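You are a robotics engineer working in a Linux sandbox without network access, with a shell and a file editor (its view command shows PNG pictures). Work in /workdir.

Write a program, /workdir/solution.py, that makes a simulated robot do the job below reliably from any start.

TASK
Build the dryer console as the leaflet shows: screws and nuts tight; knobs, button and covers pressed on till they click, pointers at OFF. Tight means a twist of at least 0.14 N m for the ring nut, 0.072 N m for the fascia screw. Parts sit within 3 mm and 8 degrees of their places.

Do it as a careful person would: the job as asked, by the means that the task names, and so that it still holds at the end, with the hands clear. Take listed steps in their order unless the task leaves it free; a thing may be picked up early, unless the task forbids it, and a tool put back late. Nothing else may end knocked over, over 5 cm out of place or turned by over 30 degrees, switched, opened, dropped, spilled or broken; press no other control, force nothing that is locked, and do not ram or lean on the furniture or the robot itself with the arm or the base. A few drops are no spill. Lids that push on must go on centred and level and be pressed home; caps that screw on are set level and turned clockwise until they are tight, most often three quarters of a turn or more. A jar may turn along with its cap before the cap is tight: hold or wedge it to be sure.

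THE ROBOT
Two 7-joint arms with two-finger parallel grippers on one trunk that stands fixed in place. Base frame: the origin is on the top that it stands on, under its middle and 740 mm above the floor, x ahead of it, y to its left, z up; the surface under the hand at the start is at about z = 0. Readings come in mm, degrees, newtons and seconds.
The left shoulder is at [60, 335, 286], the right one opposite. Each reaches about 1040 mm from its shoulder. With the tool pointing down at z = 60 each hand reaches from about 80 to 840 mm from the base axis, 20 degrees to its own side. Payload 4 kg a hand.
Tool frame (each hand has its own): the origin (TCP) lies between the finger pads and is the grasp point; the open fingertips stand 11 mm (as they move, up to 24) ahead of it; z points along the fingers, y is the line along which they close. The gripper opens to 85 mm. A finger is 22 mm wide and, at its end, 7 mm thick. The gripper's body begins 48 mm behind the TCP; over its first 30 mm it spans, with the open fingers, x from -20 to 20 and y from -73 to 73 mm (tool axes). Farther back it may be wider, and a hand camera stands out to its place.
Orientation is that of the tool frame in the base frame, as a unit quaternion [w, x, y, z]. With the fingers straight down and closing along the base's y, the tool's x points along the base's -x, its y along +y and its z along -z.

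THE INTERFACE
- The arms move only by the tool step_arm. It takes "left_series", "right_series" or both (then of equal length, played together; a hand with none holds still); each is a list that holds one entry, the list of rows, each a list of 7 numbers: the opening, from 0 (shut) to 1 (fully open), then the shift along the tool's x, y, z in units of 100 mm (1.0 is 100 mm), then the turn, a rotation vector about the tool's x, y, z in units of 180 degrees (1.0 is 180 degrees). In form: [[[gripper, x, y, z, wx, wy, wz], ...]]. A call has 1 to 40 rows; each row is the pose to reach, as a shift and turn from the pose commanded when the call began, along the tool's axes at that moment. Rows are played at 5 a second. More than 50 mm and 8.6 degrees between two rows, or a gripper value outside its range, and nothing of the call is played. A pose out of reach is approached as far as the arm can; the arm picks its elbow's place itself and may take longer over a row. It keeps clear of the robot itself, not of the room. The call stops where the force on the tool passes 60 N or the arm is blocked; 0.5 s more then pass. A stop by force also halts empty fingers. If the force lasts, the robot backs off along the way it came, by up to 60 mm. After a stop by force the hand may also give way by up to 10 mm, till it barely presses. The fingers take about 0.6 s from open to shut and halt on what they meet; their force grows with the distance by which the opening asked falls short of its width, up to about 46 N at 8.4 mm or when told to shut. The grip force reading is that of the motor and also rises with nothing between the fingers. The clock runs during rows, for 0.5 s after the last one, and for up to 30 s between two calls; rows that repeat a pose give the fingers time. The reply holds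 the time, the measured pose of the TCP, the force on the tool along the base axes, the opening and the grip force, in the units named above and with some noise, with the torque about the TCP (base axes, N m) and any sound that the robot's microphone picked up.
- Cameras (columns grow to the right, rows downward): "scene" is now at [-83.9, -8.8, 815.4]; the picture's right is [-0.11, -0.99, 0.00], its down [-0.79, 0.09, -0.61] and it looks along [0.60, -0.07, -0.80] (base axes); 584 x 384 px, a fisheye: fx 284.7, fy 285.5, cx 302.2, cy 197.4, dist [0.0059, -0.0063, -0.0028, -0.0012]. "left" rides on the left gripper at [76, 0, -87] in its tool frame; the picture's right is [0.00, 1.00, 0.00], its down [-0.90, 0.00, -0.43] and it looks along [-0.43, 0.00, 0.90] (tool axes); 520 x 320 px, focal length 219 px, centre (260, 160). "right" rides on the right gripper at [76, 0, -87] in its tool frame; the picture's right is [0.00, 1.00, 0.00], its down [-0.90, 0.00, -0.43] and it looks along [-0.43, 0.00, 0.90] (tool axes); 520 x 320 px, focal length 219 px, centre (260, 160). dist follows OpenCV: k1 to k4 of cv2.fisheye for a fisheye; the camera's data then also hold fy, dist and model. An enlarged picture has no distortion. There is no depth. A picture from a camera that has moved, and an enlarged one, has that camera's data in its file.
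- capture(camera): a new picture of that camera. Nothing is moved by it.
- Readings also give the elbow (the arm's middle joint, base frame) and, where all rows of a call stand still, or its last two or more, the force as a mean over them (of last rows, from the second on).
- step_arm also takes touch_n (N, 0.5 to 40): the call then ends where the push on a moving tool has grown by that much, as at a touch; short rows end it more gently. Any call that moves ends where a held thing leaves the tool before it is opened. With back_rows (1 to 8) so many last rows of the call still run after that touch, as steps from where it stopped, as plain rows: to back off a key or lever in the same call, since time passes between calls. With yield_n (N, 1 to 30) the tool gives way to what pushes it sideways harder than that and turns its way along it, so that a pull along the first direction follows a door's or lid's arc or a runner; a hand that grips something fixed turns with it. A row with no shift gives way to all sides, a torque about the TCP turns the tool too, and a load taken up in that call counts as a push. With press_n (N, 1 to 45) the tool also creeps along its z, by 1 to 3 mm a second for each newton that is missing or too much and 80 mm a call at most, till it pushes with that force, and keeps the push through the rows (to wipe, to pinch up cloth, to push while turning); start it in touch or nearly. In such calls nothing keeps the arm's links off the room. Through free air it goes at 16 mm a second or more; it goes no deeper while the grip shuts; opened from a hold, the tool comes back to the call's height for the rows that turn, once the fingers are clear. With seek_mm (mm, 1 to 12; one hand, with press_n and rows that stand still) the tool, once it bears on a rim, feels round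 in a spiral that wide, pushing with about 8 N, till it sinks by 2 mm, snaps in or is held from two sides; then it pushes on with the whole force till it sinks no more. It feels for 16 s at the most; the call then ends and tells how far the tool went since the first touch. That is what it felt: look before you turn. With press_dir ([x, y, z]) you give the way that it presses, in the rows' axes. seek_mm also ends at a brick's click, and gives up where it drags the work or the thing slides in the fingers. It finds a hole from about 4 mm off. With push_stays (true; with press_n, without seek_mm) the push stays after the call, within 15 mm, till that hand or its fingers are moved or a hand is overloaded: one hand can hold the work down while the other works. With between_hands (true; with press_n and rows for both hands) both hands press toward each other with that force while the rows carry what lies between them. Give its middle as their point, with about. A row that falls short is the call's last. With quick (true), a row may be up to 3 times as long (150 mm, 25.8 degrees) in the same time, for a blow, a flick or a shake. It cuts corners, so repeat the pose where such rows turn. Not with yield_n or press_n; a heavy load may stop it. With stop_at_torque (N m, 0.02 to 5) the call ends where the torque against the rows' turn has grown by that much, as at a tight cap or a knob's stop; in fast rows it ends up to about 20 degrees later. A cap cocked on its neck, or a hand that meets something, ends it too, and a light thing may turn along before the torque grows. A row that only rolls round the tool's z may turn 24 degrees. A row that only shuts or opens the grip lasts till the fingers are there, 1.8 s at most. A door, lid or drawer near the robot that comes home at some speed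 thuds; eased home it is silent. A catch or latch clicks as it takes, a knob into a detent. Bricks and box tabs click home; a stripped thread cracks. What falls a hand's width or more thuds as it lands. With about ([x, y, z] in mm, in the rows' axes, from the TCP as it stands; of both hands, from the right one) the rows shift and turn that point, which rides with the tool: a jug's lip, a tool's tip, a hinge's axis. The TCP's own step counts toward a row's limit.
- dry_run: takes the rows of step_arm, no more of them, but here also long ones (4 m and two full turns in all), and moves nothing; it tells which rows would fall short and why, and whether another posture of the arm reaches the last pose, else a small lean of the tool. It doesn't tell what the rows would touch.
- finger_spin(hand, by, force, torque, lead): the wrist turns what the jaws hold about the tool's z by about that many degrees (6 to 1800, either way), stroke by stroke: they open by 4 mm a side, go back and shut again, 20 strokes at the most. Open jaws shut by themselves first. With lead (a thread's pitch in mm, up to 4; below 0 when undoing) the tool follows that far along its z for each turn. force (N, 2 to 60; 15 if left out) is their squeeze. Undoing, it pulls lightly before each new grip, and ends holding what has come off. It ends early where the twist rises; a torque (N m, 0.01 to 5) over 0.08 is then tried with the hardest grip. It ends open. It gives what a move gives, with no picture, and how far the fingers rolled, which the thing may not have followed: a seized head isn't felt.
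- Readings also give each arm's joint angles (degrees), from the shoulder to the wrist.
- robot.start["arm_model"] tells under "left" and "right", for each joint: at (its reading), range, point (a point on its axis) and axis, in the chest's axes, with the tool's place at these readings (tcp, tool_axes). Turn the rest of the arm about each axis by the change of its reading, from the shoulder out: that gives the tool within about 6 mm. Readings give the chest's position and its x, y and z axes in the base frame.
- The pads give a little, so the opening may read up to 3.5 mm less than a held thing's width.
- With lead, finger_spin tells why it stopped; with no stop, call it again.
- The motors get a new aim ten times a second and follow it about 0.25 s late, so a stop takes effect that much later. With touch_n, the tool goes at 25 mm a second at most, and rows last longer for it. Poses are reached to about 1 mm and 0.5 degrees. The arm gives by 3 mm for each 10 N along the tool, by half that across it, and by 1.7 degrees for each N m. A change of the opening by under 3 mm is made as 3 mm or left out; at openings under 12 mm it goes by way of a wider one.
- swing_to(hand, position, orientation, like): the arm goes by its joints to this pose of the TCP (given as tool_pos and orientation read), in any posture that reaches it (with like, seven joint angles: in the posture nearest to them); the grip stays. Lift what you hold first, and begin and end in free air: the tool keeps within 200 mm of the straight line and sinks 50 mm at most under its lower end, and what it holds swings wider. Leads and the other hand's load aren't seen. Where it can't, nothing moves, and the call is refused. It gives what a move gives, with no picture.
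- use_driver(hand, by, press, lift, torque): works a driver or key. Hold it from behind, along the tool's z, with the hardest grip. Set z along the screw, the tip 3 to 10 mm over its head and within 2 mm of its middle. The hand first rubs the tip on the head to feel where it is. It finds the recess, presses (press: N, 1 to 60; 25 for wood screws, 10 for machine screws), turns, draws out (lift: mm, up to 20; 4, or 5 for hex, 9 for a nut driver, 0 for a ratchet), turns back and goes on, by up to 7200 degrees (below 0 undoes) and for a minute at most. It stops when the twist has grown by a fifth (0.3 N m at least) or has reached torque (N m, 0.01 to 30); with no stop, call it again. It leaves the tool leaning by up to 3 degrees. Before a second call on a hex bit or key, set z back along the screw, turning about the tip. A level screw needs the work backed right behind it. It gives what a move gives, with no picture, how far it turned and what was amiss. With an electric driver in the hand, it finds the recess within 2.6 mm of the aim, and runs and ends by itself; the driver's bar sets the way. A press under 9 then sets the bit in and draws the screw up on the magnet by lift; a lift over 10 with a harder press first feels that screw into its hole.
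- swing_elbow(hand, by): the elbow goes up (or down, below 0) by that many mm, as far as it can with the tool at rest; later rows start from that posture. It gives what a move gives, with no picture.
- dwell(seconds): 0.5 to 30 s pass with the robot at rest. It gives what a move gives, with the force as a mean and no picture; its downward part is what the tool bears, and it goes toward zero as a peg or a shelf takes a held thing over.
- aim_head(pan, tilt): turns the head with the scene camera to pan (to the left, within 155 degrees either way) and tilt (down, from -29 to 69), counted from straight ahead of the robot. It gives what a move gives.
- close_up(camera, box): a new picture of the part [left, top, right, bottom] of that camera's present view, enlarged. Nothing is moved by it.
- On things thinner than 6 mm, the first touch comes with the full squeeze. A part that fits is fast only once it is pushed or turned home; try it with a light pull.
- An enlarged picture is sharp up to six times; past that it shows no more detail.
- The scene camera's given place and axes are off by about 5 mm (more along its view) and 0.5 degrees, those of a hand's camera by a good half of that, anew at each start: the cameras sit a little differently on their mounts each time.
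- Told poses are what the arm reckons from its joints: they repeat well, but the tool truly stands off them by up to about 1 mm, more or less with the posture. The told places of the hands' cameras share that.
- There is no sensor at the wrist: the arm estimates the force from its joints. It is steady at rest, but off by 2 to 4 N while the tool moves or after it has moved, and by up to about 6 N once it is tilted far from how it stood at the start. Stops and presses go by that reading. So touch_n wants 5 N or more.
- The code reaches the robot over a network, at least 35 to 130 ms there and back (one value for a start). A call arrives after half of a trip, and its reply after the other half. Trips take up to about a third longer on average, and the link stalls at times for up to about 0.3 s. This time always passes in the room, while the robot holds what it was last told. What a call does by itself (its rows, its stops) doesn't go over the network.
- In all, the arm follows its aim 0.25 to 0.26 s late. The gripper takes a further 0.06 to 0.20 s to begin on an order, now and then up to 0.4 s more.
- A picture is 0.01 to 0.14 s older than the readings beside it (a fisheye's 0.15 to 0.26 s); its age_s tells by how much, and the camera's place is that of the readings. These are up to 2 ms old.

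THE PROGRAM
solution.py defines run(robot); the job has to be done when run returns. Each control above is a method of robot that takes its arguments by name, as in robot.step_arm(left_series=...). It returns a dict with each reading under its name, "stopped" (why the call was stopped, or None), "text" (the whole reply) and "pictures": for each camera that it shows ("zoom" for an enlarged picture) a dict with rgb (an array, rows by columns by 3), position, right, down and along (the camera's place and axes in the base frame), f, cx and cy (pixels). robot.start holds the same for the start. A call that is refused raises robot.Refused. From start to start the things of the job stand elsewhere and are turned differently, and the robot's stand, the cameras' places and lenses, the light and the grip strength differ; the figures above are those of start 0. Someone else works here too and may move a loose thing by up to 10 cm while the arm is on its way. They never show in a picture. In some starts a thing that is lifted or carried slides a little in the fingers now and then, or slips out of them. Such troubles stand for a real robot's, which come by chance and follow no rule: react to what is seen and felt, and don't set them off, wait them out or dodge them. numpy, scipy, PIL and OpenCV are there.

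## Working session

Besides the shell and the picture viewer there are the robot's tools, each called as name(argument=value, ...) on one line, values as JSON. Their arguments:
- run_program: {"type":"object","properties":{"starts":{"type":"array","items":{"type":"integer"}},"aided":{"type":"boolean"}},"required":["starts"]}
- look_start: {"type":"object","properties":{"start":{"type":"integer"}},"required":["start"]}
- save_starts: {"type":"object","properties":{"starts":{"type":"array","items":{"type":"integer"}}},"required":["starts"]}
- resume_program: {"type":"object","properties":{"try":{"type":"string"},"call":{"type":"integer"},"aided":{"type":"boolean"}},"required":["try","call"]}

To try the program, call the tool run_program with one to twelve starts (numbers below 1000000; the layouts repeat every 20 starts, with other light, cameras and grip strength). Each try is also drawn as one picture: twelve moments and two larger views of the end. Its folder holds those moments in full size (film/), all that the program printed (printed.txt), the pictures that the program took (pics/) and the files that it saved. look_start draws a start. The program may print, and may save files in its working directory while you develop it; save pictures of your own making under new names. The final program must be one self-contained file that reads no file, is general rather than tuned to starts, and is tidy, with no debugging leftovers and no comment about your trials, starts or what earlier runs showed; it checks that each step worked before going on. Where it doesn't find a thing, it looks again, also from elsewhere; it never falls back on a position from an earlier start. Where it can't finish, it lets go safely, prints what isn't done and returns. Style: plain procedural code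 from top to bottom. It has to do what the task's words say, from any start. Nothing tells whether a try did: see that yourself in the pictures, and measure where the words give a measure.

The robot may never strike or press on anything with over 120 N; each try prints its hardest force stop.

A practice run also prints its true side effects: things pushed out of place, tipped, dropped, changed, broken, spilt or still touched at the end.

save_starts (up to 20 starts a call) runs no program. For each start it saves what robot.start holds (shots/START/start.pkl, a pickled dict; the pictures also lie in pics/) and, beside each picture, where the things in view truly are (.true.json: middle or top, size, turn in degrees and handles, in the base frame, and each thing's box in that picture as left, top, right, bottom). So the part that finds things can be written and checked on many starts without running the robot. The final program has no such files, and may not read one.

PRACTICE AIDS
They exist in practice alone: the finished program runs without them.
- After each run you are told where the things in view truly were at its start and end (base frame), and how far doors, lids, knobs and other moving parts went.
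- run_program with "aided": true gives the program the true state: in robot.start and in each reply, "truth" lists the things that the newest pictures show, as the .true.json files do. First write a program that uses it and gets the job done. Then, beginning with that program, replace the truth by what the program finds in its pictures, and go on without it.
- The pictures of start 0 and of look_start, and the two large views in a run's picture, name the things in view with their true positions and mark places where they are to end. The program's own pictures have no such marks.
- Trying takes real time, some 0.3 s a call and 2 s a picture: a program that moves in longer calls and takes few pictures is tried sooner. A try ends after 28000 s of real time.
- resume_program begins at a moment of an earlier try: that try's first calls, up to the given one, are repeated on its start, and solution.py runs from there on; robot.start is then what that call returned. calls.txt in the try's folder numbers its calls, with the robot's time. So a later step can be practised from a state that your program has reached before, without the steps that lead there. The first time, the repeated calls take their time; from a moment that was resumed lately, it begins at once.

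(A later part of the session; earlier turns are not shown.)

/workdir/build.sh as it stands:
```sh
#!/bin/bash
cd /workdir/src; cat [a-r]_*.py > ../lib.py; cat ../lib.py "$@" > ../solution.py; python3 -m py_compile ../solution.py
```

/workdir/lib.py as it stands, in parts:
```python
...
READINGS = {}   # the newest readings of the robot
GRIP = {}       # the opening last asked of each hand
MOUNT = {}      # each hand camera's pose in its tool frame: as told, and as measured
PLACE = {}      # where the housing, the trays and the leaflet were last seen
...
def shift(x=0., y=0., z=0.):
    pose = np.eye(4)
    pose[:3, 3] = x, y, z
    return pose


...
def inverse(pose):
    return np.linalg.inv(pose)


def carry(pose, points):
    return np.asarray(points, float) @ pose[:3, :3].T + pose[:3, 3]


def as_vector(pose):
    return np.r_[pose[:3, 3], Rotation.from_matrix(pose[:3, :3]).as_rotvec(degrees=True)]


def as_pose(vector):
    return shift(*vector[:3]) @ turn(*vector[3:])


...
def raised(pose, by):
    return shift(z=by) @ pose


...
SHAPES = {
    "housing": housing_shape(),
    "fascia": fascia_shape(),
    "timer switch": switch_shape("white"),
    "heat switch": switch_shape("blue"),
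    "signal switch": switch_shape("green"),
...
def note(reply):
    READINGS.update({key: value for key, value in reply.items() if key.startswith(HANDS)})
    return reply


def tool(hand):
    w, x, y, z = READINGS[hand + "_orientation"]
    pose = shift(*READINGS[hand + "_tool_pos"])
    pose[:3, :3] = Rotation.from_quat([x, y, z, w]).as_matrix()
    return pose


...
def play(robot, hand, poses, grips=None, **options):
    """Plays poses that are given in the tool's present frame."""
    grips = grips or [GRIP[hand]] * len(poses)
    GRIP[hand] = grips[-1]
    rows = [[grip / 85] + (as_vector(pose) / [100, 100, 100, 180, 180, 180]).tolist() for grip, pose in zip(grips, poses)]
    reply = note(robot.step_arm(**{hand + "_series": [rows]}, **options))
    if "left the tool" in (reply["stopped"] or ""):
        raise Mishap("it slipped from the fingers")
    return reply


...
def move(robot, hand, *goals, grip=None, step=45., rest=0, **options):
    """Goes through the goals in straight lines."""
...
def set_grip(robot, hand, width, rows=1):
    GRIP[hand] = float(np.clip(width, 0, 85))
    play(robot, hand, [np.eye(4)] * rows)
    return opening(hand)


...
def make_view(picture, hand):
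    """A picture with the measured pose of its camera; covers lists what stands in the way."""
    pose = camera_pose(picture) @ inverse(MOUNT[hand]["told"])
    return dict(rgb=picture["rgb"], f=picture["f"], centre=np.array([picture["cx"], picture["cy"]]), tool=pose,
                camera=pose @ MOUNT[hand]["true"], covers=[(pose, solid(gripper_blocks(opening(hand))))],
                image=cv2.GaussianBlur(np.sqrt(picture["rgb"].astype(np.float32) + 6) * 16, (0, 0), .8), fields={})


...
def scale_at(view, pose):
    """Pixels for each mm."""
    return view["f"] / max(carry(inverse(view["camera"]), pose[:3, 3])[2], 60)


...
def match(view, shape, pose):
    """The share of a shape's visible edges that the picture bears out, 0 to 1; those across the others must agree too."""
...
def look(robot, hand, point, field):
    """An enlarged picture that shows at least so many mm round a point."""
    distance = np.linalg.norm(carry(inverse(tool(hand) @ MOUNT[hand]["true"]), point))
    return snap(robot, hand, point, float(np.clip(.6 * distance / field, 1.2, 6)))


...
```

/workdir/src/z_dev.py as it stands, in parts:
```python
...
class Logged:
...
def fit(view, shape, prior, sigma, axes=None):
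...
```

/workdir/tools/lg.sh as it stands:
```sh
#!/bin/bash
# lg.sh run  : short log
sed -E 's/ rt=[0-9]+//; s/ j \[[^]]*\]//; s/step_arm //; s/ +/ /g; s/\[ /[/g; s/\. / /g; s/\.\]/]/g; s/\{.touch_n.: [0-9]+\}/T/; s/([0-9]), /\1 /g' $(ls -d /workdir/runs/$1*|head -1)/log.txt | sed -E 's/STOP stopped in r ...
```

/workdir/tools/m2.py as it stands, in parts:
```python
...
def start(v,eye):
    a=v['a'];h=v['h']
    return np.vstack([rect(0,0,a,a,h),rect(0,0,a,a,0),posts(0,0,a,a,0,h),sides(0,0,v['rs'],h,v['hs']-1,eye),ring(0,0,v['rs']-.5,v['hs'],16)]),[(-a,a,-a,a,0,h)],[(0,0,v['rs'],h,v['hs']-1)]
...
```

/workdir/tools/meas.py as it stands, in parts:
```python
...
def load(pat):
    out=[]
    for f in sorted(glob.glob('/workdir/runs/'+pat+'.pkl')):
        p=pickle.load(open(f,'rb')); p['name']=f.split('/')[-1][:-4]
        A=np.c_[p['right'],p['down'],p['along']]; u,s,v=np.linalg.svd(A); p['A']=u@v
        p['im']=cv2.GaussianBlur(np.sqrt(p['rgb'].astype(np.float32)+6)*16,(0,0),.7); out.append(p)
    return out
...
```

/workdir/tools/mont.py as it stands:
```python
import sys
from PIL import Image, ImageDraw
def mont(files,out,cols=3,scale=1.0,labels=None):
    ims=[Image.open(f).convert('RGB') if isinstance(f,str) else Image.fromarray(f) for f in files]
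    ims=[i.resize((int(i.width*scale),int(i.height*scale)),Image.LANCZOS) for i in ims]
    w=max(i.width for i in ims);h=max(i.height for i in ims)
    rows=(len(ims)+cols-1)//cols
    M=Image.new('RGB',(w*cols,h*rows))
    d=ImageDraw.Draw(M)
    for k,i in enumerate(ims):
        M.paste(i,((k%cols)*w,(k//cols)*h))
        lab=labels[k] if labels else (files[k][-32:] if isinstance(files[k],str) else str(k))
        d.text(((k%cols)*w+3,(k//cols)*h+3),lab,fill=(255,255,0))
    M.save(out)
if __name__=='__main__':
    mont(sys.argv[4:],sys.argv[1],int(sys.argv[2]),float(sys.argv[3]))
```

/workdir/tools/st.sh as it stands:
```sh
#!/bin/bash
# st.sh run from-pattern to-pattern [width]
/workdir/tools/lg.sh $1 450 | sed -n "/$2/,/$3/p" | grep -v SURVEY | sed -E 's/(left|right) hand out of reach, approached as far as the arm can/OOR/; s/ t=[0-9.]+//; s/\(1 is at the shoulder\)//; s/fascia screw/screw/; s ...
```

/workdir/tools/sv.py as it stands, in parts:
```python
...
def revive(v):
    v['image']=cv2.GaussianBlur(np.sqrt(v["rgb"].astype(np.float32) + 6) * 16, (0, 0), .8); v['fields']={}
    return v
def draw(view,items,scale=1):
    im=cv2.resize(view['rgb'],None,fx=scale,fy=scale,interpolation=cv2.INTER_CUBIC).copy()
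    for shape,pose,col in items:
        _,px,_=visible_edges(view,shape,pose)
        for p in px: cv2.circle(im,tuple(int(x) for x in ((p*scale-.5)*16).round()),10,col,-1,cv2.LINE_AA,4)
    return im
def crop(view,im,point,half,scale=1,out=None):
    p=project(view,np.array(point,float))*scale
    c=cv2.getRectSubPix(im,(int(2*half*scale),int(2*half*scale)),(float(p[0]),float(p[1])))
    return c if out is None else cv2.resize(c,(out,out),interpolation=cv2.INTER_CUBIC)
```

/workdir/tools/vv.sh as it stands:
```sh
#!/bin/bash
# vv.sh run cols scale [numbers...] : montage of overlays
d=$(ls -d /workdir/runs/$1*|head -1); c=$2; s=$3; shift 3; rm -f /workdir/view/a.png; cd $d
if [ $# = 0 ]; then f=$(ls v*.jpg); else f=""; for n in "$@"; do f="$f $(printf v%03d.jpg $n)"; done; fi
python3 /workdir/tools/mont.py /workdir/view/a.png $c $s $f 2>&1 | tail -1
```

View /workdir/view/a.png

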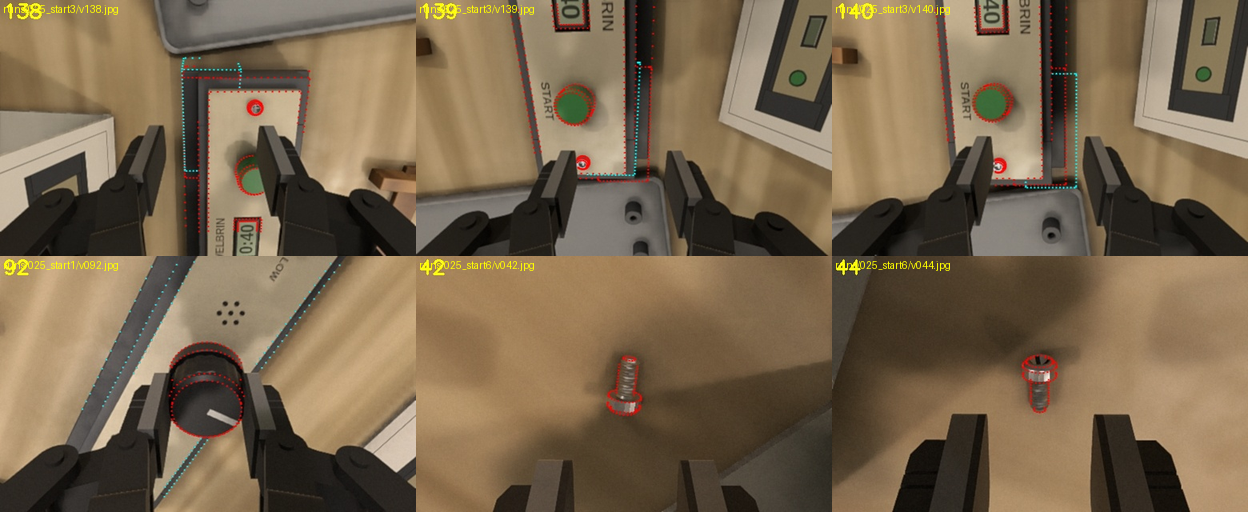

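```bash
cd /workdir && for k in 0 1 2 3 4 5 6 7; do grep -m1 -B3 "hardest press" runs/025_start$k/log.txt | cut -c1-420; done; for k in 1 2 3 5 7; do echo == $k; sed -n '/== step 7/,/== step 9/p' runs/025_start$k/log.txt | grep -E "plan|travel<(line|hand_over|approach)|MISHAP" | sed -E 's/ t=[0-9.]+ rt=[0-9]+//; s/F \[[^]]*\] w [0-9. ]+//; s/step_arm //; s/hardest.*//; s/ +/ /g' | uniq -w 12 | cut -c1-110; done
```

```text
189 t=343.0 rt=855 take<bring step_arm l 1  [362.7, 129.1, 25.0] F [0.3, 0.7, 0.2] w 20.3 0.1 j [16, 39, -24, 122, 35, 26, -50] 
190 t=344.2 rt=858 take<bring step_arm l 1  [362.7, 129.2, 24.9] F [0.3, 0.8, 0.2] w 8.8 43.9 j [16, 39, -24, 122, 35, 26, -50] 
191 t=351.8 rt=881 travel<line_up step_arm l 18  [500.0, 62.8, 136.0] F [0.3, -1.9, 5.3] w 8.8 43.2 j [-29, 122, -93, 145, 175, 81, -55]  left hand out of reach, approached as far as the arm can:row 17 (row 17: joint 2, 4, 5 at its end (1 is at the shoulder); short by 1.0 mm and 3.0 degrees) the left upper arm leant on something, up to 132 N:
192 t=352.7 rt=887 travel<line_up step_arm l 2  [496.9, 61.2, 125.5] F [-4.1, 2.8, -1.8] w 8.8 43.6 j [-30, 122, -91, 145, 175, 80, -56]  left hand out of reach, approached as far as the arm can:row 1 (row 1: joint 2, 4, 5 at its end (1 is at the shoulder); short by 19.0 mm and 2.0 degrees) the left upper arm leant on something, up to 145 N: hardest press of base, trunk or arm so far:41 N
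== 1
 plan right w 20.7 hand [327. 72. 25. 246. -0. 0.] target [-212. 0. 28. 0. 0. 140.] 0.1s
154 travel<approach r 9 [326.6, 71.7, 70.2] j [42, 42, -23, 96, 21, 46, -8] 
 plan right w 20.7 hand [327. 72. 25. 246. -0. 0.] target [-212. 0. 28. 0. 0. 140.] 0.1s
160 travel<line_up r 24 [488.0, -388.2, 87.7] j [-94, 94, -66, 117, 6, 22, 107] 
169 travel<hand_over r 19 [500.7, -375.0, 101.8] j [-9, 33, -4, 104, 3, 43, -2] 
183 travel<hand_over r 9 [501.1, -374.5, 97.8] j [-15, 34, -13, 104, 11, 44, -9] 
 plan left w 20.7 hand [363. 130. 25. 162. 0. 0.] target [212. 0. 28. 0. 0. 50.] 0.1s
185 travel<approach l 10 [364.4, 130.2, 70.3] j [11, 34, -31, 120, 30, 34, -45] 
 plan left w 20.7 hand [363. 130. 25. 162. 0. 0.] target [212. 0. 28. 0. 0. 50.] 0.1s
191 travel<line_up l 18 [500.0, 62.8, 136.0] j [-29, 122, -93, 145, 175, 81, -55] left hand out of reach, appr
192 travel<line_up l 2 [496.9, 61.2, 125.5] j [-30, 122, -91, 145, 175, 80, -56] left hand out of reach, appro
!! MISHAP the left hand didn't get there
 plan left w 20.7 hand [363. 130. 25. 162. 0. 0.] target [212. 0. 28. 0. 0. -20.] 0.1s
209 travel<approach l 7 [361.8, 129.1, 69.4] j [-13, 72, -89, 119, 74, 81, -87] 
 plan left w 20.7 hand [363. 131. 25. 162. 0. 0.] target [212. 0. 28. 0. 0. -20.] 0.1s
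215 travel<line_up l 25 [510.9, 67.5, 88.1] j [-32, 118, -110, 78, 50, 75, 75] 
224 travel<hand_over l 22 [502.2, 49.6, 101.3] j [2, 56, -60, 86, 51, 68, -38] 
238 travel<hand_over l 8 [502.1, 49.3, 97.2] j [40, 42, 13, 88, -11, 52, 9] 
== 2
 plan right w 20.7 hand [300. 9. 25. 180. 0. 0.] target [-212. 0. 28. 0. 0. 150.] 0.1s
144 travel<approach r 13 [298.8, 8.6, 71.4] j [48, 34, -9, 111, 8, 36, -62] 
 plan right w 20.7 hand [299. 10. 25. 186. -0. 0.] target [-212. 0. 28. 0. 0. 150.] 0.1s
150 travel<line_up r 24 [422.8, -457.0, 85.4] j [-101, 86, -58, 109, -7, 43, 122] 
159 travel<hand_over r 21 [432.7, -442.9, 102.5] j [-19, 28, -2, 114, 1, 38, -1] 
173 travel<hand_over r 12 [433.9, -441.5, 97.3] j [-20, 28, -5, 114, 4, 37, -3] 
 plan left w 20.7 hand [287. 55. 25. 186. -0. 0.] target [212. 0. 28. 0. 0. 50.] 0.1s
175 travel<approach l 12 [287.3, 54.9, 70.8] j [30, 32, -27, 121, 27, 32, -84] 
 plan left w 20.7 hand [287. 55. 25. 186. -0. 0.] target [212. 0. 28. 0. 0. 50.] 0.1s
181 travel<line_up l 20 [477.8, -7.7, 87.0] j [33, 69, 5, 140, 18, -105, 4] 
190 travel<hand_over l 13 [487.8, -21.8, 103.5] j [30, 46, -18, 79, 15, 58, -10] 
204 travel<hand_over l 9 [487.5, -21.9, 97.5] j [46, 45, 12, 80, -10, 56, 8] 
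== 3
 plan right w 20.7 hand [248. -35. 26. 294. -11. -5.] target [-212. 0. 28. 0. 0. 130.] 5.2s
163 travel<approach r 19 [248.3, -34.3, 71.2] j [35, 41, -44, 115, 45, 53, 7] 
 plan right w 20.7 hand [246. -35. 26. 300. -10. -6.] target [-212. 0. 28. 0. 0. 130.] 5.0s
169 travel<line_up r 33 [431.4, -523.7, 91.9] j [-80, 56, -17, 116, -63, 55, 164] 
181 travel<hand_over r 19 [450.7, -510.8, 100.1] j [1, 36, 38, 108, -29, 47, 28] 
195 travel<hand_over r 17 [448.0, -511.5, 96.1] j [-23, 32, 3, 107, -2, 41, 3] 
 plan left w 14.7 hand [420. 89. 25. 288. -0. -0.] target [212. 0. 28. 0. 0. 50.] 0.3s
197 travel<approach l 16 [419.3, 88.6, 69.8] j [28, 36, -9, 107, 8, 38, -149] 
!! MISHAP it isn't where it was
 plan left w 14.7 hand [420. 89. 29. 288. -0. -0.] target [212. 0. 28. 0. 0. -20.] 0.3s
219 travel<approach l 17 [420.1, 88.1, 73.6] j [28, 35, -9, 107, 8, 38, -149] 
!! MISHAP it isn't where it was
 plan left w 14.7 hand [420. 89. 29. 288. -0. -0.] target [212. 0. 28. 0. 0. -20.] 0.3s
262 travel<approach l 17 [420.2, 88.9, 74.8] j [27, 35, -10, 107, 10, 39, -150] 
!! MISHAP it isn't where it was
 plan left w 14.7 hand [420. 88. 29. 288. -0. -0.] target [212. 0. 28. 0. 0. 10.] 0.3s
283 travel<approach l 17 [419.0, 89.0, 74.3] j [26, 36, -12, 107, 11, 39, -152] 
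 plan left w 20.7 hand [422. 86. 29. 282. -0. -0.] target [212. 0. 28. 0. 0. 30.] 0.2s
289 travel<line_up l 19 [451.2, -40.1, 113.0] j [18, 51, -47, 82, 39, 64, -41] 
290 travel<line_up l 15 [458.0, -69.5, 83.5] j [-24, 121, -83, 130, 176, 50, -57] 
311 travel<hand_over l 15 [461.7, -85.6, 102.3] j [16, 71, -80, 72, 69, 86, -40] 
325 travel<hand_over l 8 [461.9, -87.1, 97.9] j [52, 48, 12, 74, -10, 59, 8] 
== 5
 plan right w 20.7 hand [274. 73. 25. 294. -0. -0.] target [-212. 0. 28. 0. 0. 130.] 0.1s
168 travel<approach r 15 [273.2, 73.8, 69.4] j [39, 43, -36, 102, 34, 47, 22] 
 plan right w 20.7 hand [273. 72. 25. 294. -0. -0.] target [-212. 0. 28. 0. 0. 130.] 0.1s
174 travel<line_up r 30 [497.8, -434.7, 83.1] j [-99, 95, -64, 122, -13, 9, 124] 
183 travel<hand_over r 18 [514.8, -422.2, 101.9] j [-2, 35, 14, 100, -11, 46, 11] 
197 travel<hand_over r 10 [513.9, -422.6, 96.9] j [-19, 36, -10, 100, 8, 45, -7] 
 plan left w 14.7 hand [464. 81. 25. 6. 0. -0.] target [212. 0. 28. 0. 0. 50.] 1.7s
199 travel<approach l 18 [464.7, 152.4, 143.6] j [-13, 45, -62, 100, 44, 64, 72] 
200 travel<approach l 6 [463.9, 81.1, 70.7] j [-4, 57, -63, 98, 57, 62, 96] 
!! MISHAP it isn't where it was
 plan left w 14.7 hand [466. 84. 29. 0. 0. -0.] target [212. 0. 28. 0. 0. -20.] 0.3s
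244 travel<approach l 19 [434.6, 88.3, 163.4] j [-2, 39, -57, 100, 39, 61, 66] 
245 travel<approach l 7 [466.1, 84.0, 74.2] j [-3, 56, -60, 97, 55, 62, 104] 
 plan left w 14.7 hand [467. 83. 29. 0. 0. -0.] target [212. 0. 28. 0. 0. -20.] 0.3s
251 travel<line_up l 22 [552.3, 16.7, 82.0] j [-21, 98, -78, 61, 11, 71, 101] 
260 travel<hand_over l 23 [546.5, 2.4, 103.1] j [21, 51, -27, 71, 23, 63, -14] 
274 travel<hand_over l 4 [546.9, 1.4, 97.9] j [42, 49, 17, 72, -14, 61, 10] 
== 7
 plan left w 20.7 hand [319. 189. 25. 186. -0. 0.] target [212. 0. 28. 0. 0. 40.] 0.1s
146 travel<approach l 9 [317.5, 188.3, 69.5] j [8, 27, -26, 132, 28, 26, -63] 
 plan left w 20.7 hand [319. 189. 25. 186. -0. 0.] target [212. 0. 28. 0. 0. 40.] 0.1s
153 travel<line_up l 22 [466.9, 98.9, 85.8] j [-16, 73, -16, 142, 52, -81, 38] 
 plan right w 20.7 hand [477. 85. 65. 232. -0. 0.] target [-212. 0. 28. 0. 0. -15.] 0.1s
163 travel<approach r 14 [479.0, 83.7, 108.7] j [33, 51, -24, 70, 20, 64, -6] 
 plan right w 20.7 hand [479. 84. 65. 232. 0. 0.] target [-212. 0. 28. 0. 0. -15.] 0.1s
168 travel<line_up r 13 [455.4, -338.8, 95.3] j [-9, 30, -10, 113, 9, 38, -10] 
177 travel<hand_over r 1 [455.6, -340.2, 101.8] j [-10, 29, -12, 113, 8, 39, -7] 
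191 travel<hand_over r 11 [455.4, -340.1, 96.4] j [-7, 29, -7, 113, 6, 38, -5] 
 plan left w 20.7 hand [442. 214. 25. 228. -0. 0.] target [212. 0. 28. 0. 0. 40.] 0.1s
193 travel<approach l 9 [441.8, 214.2, 70.2] j [29, 33, 17, 114, -16, 35, -49] 
 plan left w 20.7 hand [443. 213. 29. 228. -0. 0.] target [212. 0. 28. 0. 0. 40.] 0.1s
199 travel<line_up l 26 [468.8, 95.7, 85.5] j [-36, 86, -42, 141, 41, -59, 61] 
208 travel<hand_over l 15 [478.6, 84.4, 102.7] j [34, 37, 5, 95, -4, 49, 4] 
222 travel<hand_over l 9 [478.0, 83.8, 95.9] j [34, 37, 6, 96, -5, 47, 5] 
```

```bash
cd /workdir
cat > src/t_a.py <<'EOF'
def run(robot):
    robot = Logged(robot)
    s = _pickle.load(open("/workdir/runs/025_start0/s07.pkl", "rb"))
    MOUNT.update(s["MOUNT"]); PLACE.update(s["PLACE"]); GRIP.update(right=0, left=16); READINGS.update(s["READINGS"]); note(robot.start)
    def pic(n):
        v = look(robot, "right", [540, -340, 40], 25); cv2.imwrite(f"v{n:03d}.jpg", v["rgb"][..., ::-1])
    pic(1)
    set_grip(robot, "right", 16.7, 2); pic(2)
    robot.dwell(seconds=1); pic(3)
    move(robot, "right", raised(tool("right"), 45)); pic(4)
EOF
./build.sh z_dev.py t_a.py; sed -n 170,180p runs/025_start0/calls.txt | cut -c1-150; python3 - <<'EOF'
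import pickle,numpy as np
np.set_printoptions(precision=2,suppress=True)
s=pickle.load(open('/workdir/shots/0/start.pkl','rb'))
for h in ('left','right'):
    m=s['arm_model'][h]
    print(h,m)
EOF
```

```text
170 242.9 s step_arm
171 244.0 s step_arm
172 247.6 s step_arm
173 247.6 s close_up
174 249.0 s step_arm
175 249.1 s close_up
176 249.9 s step_arm
177 251.3 s step_arm
178 252.4 s step_arm
179 253.4 s step_arm
180 253.5 s close_up
left {'at': [4.47, 23.47, -34.23, 90.84, 13.79, 69.92, 138.77], 'range': [[-175.0, 175.0], [-126.0, 126.0], [-175.0, 175.0], [2.0, 145.0], [-175.0, 175.0], [-117.0, 117.0], [-175.0, 175.0]], 'point': [[60.0, 330.0, -128.3], [60.4, 335.4, 0.0], [144.5, 335.2, 193.0], [224.3, 323.7, 387.4], [367.8, 189.6, 317.4], [442.5, 123.8, 281.1], [442.5, 123.6, 113.6]], 'axis': [[0.0, 0.0, -1.0], [0.0779, 0.997, 0.0], [0.3971, -0.031, 0.9173], [0.5788, 0.7841, -0.224], [0.7064, -0.6193, -0.3428], [0.6592, 0.7519, -0.0001], [0.0004, -0.0005, -1.0]], 'slides': [False, False, False, False, False, False, False], 'tcp': [442.6, 123.5, -28.4], 'tool_axes': [[-1.0, 0.0002, -0.0004], [0.0002, 1.0, -0.0005], [0.0004, -0.0005, -1.0]]}
right {'at': [-46.89, 40.86, -90.16, 94.67, 40.93, 86.51, 133.59], 'range': [[-175.0, 175.0], [-126.0, 126.0], [-175.0, 175.0], [2.0, 145.0], [-175.0, 175.0], [-117.0, 117.0], [-175.0, 175.0]], 'point': [[60.0, -330.0, -128.3], [56.1, -333.7, 0.0], [145.5, -438.5, 159.1], [236.3, -535.5, 322.4], [376.7, -381.6, 314.1], [449.7, -305.0, 307.8], [449.6, -304.7, 140.3]], 'axis': [[0.0, 0.0, 1.0], [0.73, 0.6834, 0.0], [-0.4471, 0.4776, -0.7563], [-0.5189, 0.5502, 0.6543], [-0.6898, -0.7216, 0.0598], [-0.7228, 0.691, 0.0003], [-0.0006, -0.0011, 1.0]], 'slides': [False, False, False, False, False, False, False], 'tcp': [449.7, -304.6, -1.7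], 'tool_axes': [[-1.0, 0.0021, -0.0006], [0.0021, 1.0, 0.0011], [0.0006, 0.0011, -1.0]]}
```

resume_program(try="025_start0", call=177)

```text
start 0: the program ran to its end; ended at 255 s after 7 calls; force stops 0; side effects: none; picture: runs/026_start0/film.png
truly, at the start (base frame, mm): console housing middle [508.0, -134.0, 17.0], turned 99.0 degrees; timer switch middle [632.0, -508.0, 32.0], turned 96.0 degrees; heat switch middle [560.0, -515.0, 32.0], turned 96.0 degrees; signal switch middle [704.0, -500.0, 32.0], turned 96.0 degrees; buzzer middle [697.0, -415.0, 17.0], turned 96.0 degrees; time display middle [623.0, -423.0, 21.0], turned 96.0 degrees; start switch middle [554.0, -431.0, 26.0], turned 96.0 degrees; console fascia middle [673.0, -126.0, 19.0], turned 93.0 degrees; ring nut middle [628.0, 233.0, 8.0], turned 95.0 degrees; control knob middle [632.0, 177.0, 17.0], turned 95.0 degrees; ring nut middle [562.0, 228.0, 8.0], turned 95.0 degrees; control knob middle [566.0, 171.0, 17.0], turned 95.0 degrees; ring nut middle [496.0, 223.0, 8.0], turned 95.0 degrees; control knob middle [501.0, 166.0, 17.0], turned 95.0 degrees; start button middle [412.0, 203.0, 11.0], turned 38.0 degrees; fascia screw middle [304.0, 197.0, 4.0], turned -21.0 degrees
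truly, at the end (base frame, mm): console housing middle [507.0, -131.0, 17.0], turned 99.0 degrees; timer switch middle [528.0, -285.0, 33.0], turned 99.0 degrees; heat switch middle [517.0, -212.0, 33.0], turned 99.0 degrees; signal switch middle [505.0, -140.0, 33.0], turned 99.0 degrees; console fascia middle [507.0, -132.0, 36.0], turned 99.0 degrees; ring nut middle [628.0, 233.0, 8.0], turned 95.0 degrees; control knob middle [632.0, 177.0, 17.0], turned 95.0 degrees; ring nut middle [562.0, 228.0, 8.0], turned 95.0 degrees; control knob middle [566.0, 171.0, 17.0], turned 95.0 degrees; ring nut middle [496.0, 223.0, 8.0], turned 95.0 degrees; control knob middle [501.0, 166.0, 17.0], turned 95.0 degrees; start button middle [412.0, 203.0, 11.0], turned 38.0 degrees; fascia screw middle [459.0, -344.0, 4.0], turned 54.0 degrees; end cover middle [475.0, -522.0, 15.0], turned 96.0 degrees; fascia screw middle [397.0, 148.0, 8.0], turned -73.0 degrees; end cover middle [465.0, -438.0, 15.0], turned 96.0 degrees
```

```bash
cd /workdir && tools/vv.sh 026 2 1
```

```text
(no output)
```

View /workdir/view/a.png

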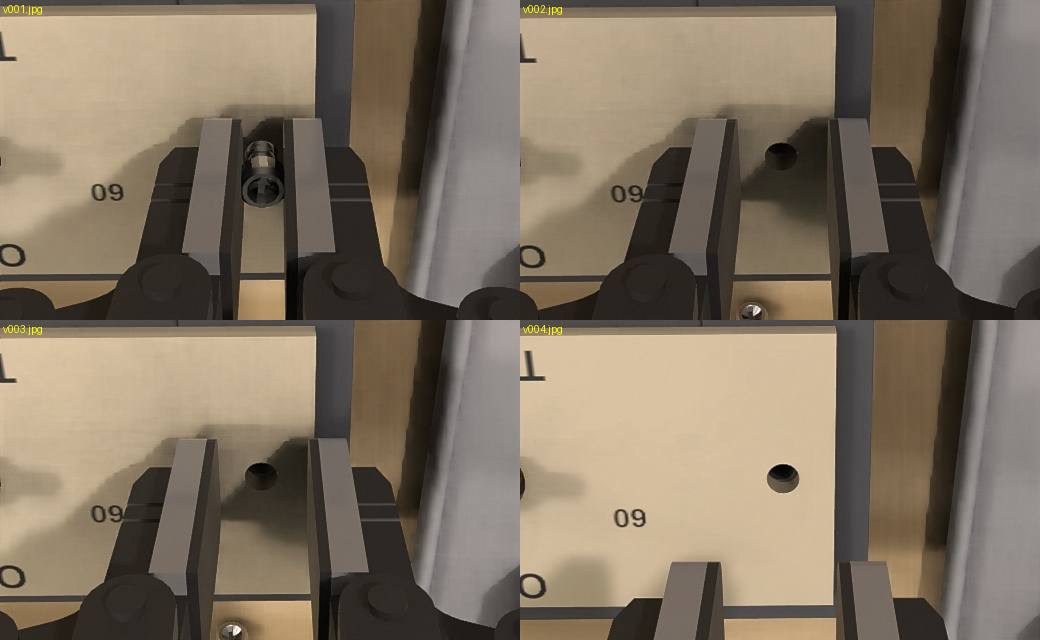

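```bash
cd /workdir && cat > tools/mv.py <<'EOF'
import sys; sys.path.insert(0,'/workdir/tools')
from sv import *
np.set_printoptions(precision=2,suppress=True,linewidth=170)
def moves(d):
    f=open(d+'/moves.pkl','rb'); out=[]
    while True:
        try: out.append(pickle.load(f))
        except EOFError: return out
def P(r,h):
    READINGS.update(r); return tool(h)
def table(pat):
  rows=[]
  for d in sorted(glob.glob(f'/workdir/runs/{pat}*')):
    cmd={};meas={};prevcmd={}
    for n,name,h,k,r in moves(d):
        if name in('close_up','capture'): continue
        m=P(r,h)
        if name=='step_arm' and h in cmd and not r['stopped'] and 'out of reach' not in r['text']:
            rel=as_pose(np.array(k[h+'_series'][0][-1][1:])*[100,100,100,180,180,180])
            c=cmd[h]@rel; goal=meas[h]@rel
            rows.append(dict(d=d,n=n,h=h,step=c[:3,3]-cmd[h][:3,3],e0=meas[h][:3,3]-cmd[h][:3,3],e=m[:3,3]-c[:3,3],eg=m[:3,3]-goal[:3,3],rows=len(k[h+'_series'][0]),T='touch_n' in k,z=m[2,3],F=r[h+'_force']))
            cmd[h]=c
        else: cmd[h]=m
        meas[h]=m
  return rows
if __name__=='__main__':
    rows=table(sys.argv[1])
    for r in rows[60:100]: print(r['n'],r['h'][0],r['rows'],'T' if r['T'] else ' ',r['step'].round(1),'e',r['e'].round(1),'eg',r['eg'].round(1))
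    for nm,f in (('long',lambda r:np.linalg.norm(r['step'][:2])>30),('vert',lambda r:np.linalg.norm(r['step'][:2])<5 and abs(r['step'][2])>8 and not r['T']),('vertT',lambda r:np.linalg.norm(r['step'][:2])<5 and abs(r['step'][2])>8 and r['T']),('small',lambda r:0<np.linalg.norm(r['step'])<5)):
        s=[r for r in rows if f(r)]
        print(nm,len(s),'e',np.std([r['e'] for r in s],0),'eg',np.std([r['eg'] for r in s],0), 'mean eg',np.mean([r['eg'] for r in s],0))
    print([r['stopped'] for n,name,h,k,r in moves('/workdir/runs/025_start0') if r['stopped']][0])
EOF
python3 tools/mv.py 025
```

```text
120 r 1   [ 0.5 -0.3 -0.8] e [-0.4  0.2  0.9] eg [ 0.2 -0.1  1.2]
122 r 1   [-0.  -0.   2.5] e [ 0.5  0.4 -0. ] eg [ 0.5  0.4 -0. ]
123 r 1   [ 0.8  0.1 -0. ] e [0.3 0.5 1.1] eg [-0.2  0.1  1.1]
125 r 1   [0.  0.  2.5] e [-0.2 -0.6 -0.3] eg [-0.2 -0.6 -0.3]
126 r 1   [-2.7  0.1  0.3] e [-0.6 -0.4  0.6] eg [-0.4  0.2  0.9]
128 r 2   [0. 0. 0.] e [-0.2  0.1 -0.2] eg [-0.2  0.1 -0.2]
129 r 2   [ 0. -0. 45.] e [-1.1  0.  -0.2] eg [-0.9 -0.1 -0. ]
131 r 13   [ 194.3 -158.6   -7.5] e [-0.3  0.4  0.5] eg [1.1 0.8 0.7]
133 r 1   [ -0.9   0.4 -37. ] e [-0.6  1.1 -0.1] eg [-0.3  0.8 -0.6]
134 r 1 T [ 0.3 -0.8 -9.7] e [-0.3  0.1  0.3] eg [ 0.3 -1.   0.4]
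135 r 1   [0. 0. 0.] e [-0.3  0.3  0.4] eg [0.  0.2 0.1]
136 r 7   [-165.9   -7.8   55.8] e [0.3 1.3 0.7] eg [ 0.5  0.5 -0.1]
138 r 1 T [ -0.6  -0.2 -20.7] e [0.1 0.9 0.3] eg [-0.3 -0.4 -0.3]
140 r 1   [ 1.2  0.1 -0.9] e [0.5 0.7 0.5] eg [ 0.4 -0.2  0.1]
141 r 1 T [ -0.5   0.2 -20.6] e [1.2 1.1 3.5] eg [0.6 0.4 3. ]
142 r 2   [0. 0. 0.] e [0.1 1.1 3.6] eg [-1.1  0.   0.1]
143 r 2   [ 0.  -0.2 45. ] e [-0.6  1.   0.5] eg [-0.7 -0.3 -3.1]
145 l 18   [-116.7 -129.4  -81.4] e [-1.1 -1.2 -0.5] eg [-0.3 -0.5 -0. ]
146 l 10   [-61.6 -68.5 -87.6] e [-0.9 -1.8 -0.8] eg [ 0.  -0.5 -0.2]
148 l 1   [  1.4  -0.2 -25.8] e [-1.3 -1.8 -0.4] eg [-0.4 -0.   0.3]
150 l 1   [0. 0. 1.] e [0.1 0.1 0.1] eg [0.1 0.1 0.1]
151 l 1   [0. 0. 0.] e [-0.   0.1  0. ] eg [-0.1  0.  -0.1]
152 r 15   [ -35.8 -267.5  143.5] e [-1.8  1.3  1.3] eg [-0.3 -0.1  0.5]
153 l 20   [ 159.2 -104.4   89.7] e [0.2 0.8 0.5] eg [0.1 0.5 0.3]
155 l 2   [ -0.4  -0.4 -29.4] e [0.2 0.1 0.4] eg [0.2 0.1 0.4]
157 l 1 T [ -0.3  -0.3 -21.5] e [ 0.6 -0.3 -0.4] eg [ 0.4 -0.3 -0.8]
159 l 1   [-0.6  0.4 -1. ] e [ 0.1 -0.9  0.7] eg [-0.5 -0.6  1.1]
161 l 2   [0. 0. 0.] e [0. 0. 0.] eg [0. 0. 0.]
162 l 2   [ 0.  0. 45.] e [ 0.3  0.3 -0. ] eg [ 0.3  0.3 -0. ]
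166 l 21   [  4.1 378.6 122.9] e [-1.6  0.4 -1. ] eg [-1.6  0.4 -1. ]
167 r 13   [   2.6  477.8 -131.2] e [-0.5  1.7  1.4] eg [-2.   0.3 -0.5]
169 r 1   [  0.   -0.6 -30.3] e [0.3 1.3 1.3] eg [ 0.8 -0.5 -0.1]
170 r 1 T [ -0.8   0.5 -12.9] e [-0.   1.2  0.7] eg [-0.3 -0.1 -0.6]
171 r 1   [0. 0. 0.] e [0.1 1.2 1.1] eg [0.1 0.  0.4]
172 r 13   [  68.5 -418.    26.1] e [-1.9  1.2  0.9] eg [-2.4 -0.3 -3.1]
174 r 1 T [  1.4   0.5 -16.4] e [-1.4  1.2  1.3] eg [0.5 0.  0.4]
176 r 1   [-1.   0.1 -2.4] e [-1.2  1.6  0.9] eg [ 0.2  0.4 -0.3]
178 r 2   [0. 0. 0.] e [ 0.  -0.2 -0.1] eg [ 0.  -0.2 -0.1]
179 r 2   [ 0.  0. 45.] e [0.2 0.5 0.9] eg [0.2 0.7 1. ]
181 r 1   [0.  0.  3.5] e [-0.2  0.6  0.3] eg [-0.4  0.1 -0.6]
long 465 e [1.29 0.84 1.1 ] eg [0.97 0.68 1.11] mean eg [-0.06 -0.08 -0.17]
vert 506 e [1.   0.74 2.06] eg [0.76 0.67 2.58] mean eg [-0.14  0.02 -0.86]
vertT 297 e [0.98 0.7  1.34] eg [0.48 0.53 1.28] mean eg [ 0.01 -0.04  0.35]
small 427 e [0.8  0.63 1.71] eg [0.43 0.43 1.19] mean eg [0.06 0.04 0.28]
stopped in row 1 (right hand): the force on the tool changed by as much as was asked; the commanded pose now lies on the row's line, as far along as the tool got
```

```bash
cd /workdir && ls runs/026_start0/pics | head; cat > /tmp/a.py <<'EOF'
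import sys; sys.path.insert(0,'/workdir/tools')
from sv import *
from PIL import Image
np.set_printoptions(precision=2,suppress=True,linewidth=170)
s=pickle.load(open("/workdir/runs/025_start0/s07.pkl","rb")); MOUNT.update(s['MOUNT']); READINGS['right_grip_width']=8.7
f=sorted(glob.glob('/workdir/runs/026_start0/pics/*zoom*.png'))[0]
j=json.load(open(f[:-4]+'.json')); print(j)
j['rgb']=np.array(Image.open(f).convert('RGB'))
v=make_view(j,'right')
v0=revive(pickle.load(open('/workdir/runs/025_start0/v042.pkl','rb'))); v0['covers']=v0['covers'][:1]
p0=v0['fits'][0][4]; held=inverse(v0['tool'])@p0
S=SHAPES['fascia screw']; prior=v['tool']@held
p,q=fit(v,S,prior,[.05,.15,3,.3,2,.3],v['tool']@shift(z=19)); print(as_vector(prior),as_vector(p),q,match(v,S,prior))
ims=[crop(a,draw(a,it,3),carry(pp,[0,0,8]),11*scale_at(a,pp),3,330) for a,pp,it in ((v0,p0,[]),(v,prior,[]),(v,prior,[(S,prior,(255,0,0))]),(v,prior,[(S,p,(0,255,0))]))]
cv2.imwrite('/workdir/view/a.png',(255*(np.hstack(ims)[...,::-1]/255.)**.6).astype(np.uint8))
EOF
python3 /tmp/a.py
```

```text
205_zoom.json
205_zoom.png
207_zoom.json
207_zoom.png
209_zoom.json
209_zoom.png
211_zoom.json
211_zoom.png
{'position': [614.4, -329.4, 153.5], 'right': [0.1496, -0.9888, 0.0023], 'down': [-0.9016, -0.1355, 0.4109], 'along': [-0.406, -0.0635, -0.9117], 'f': 729.0, 'cx': 275.0, 'cy': 40.0, 'age_s': 0.12}
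[ 541.17 -340.35   34.51    0.2    -0.02 -171.4 ] [ 540.87 -340.4    36.47   -1.61    0.02 -171.39] 0.6771582257941097 0.42862408853714923
```

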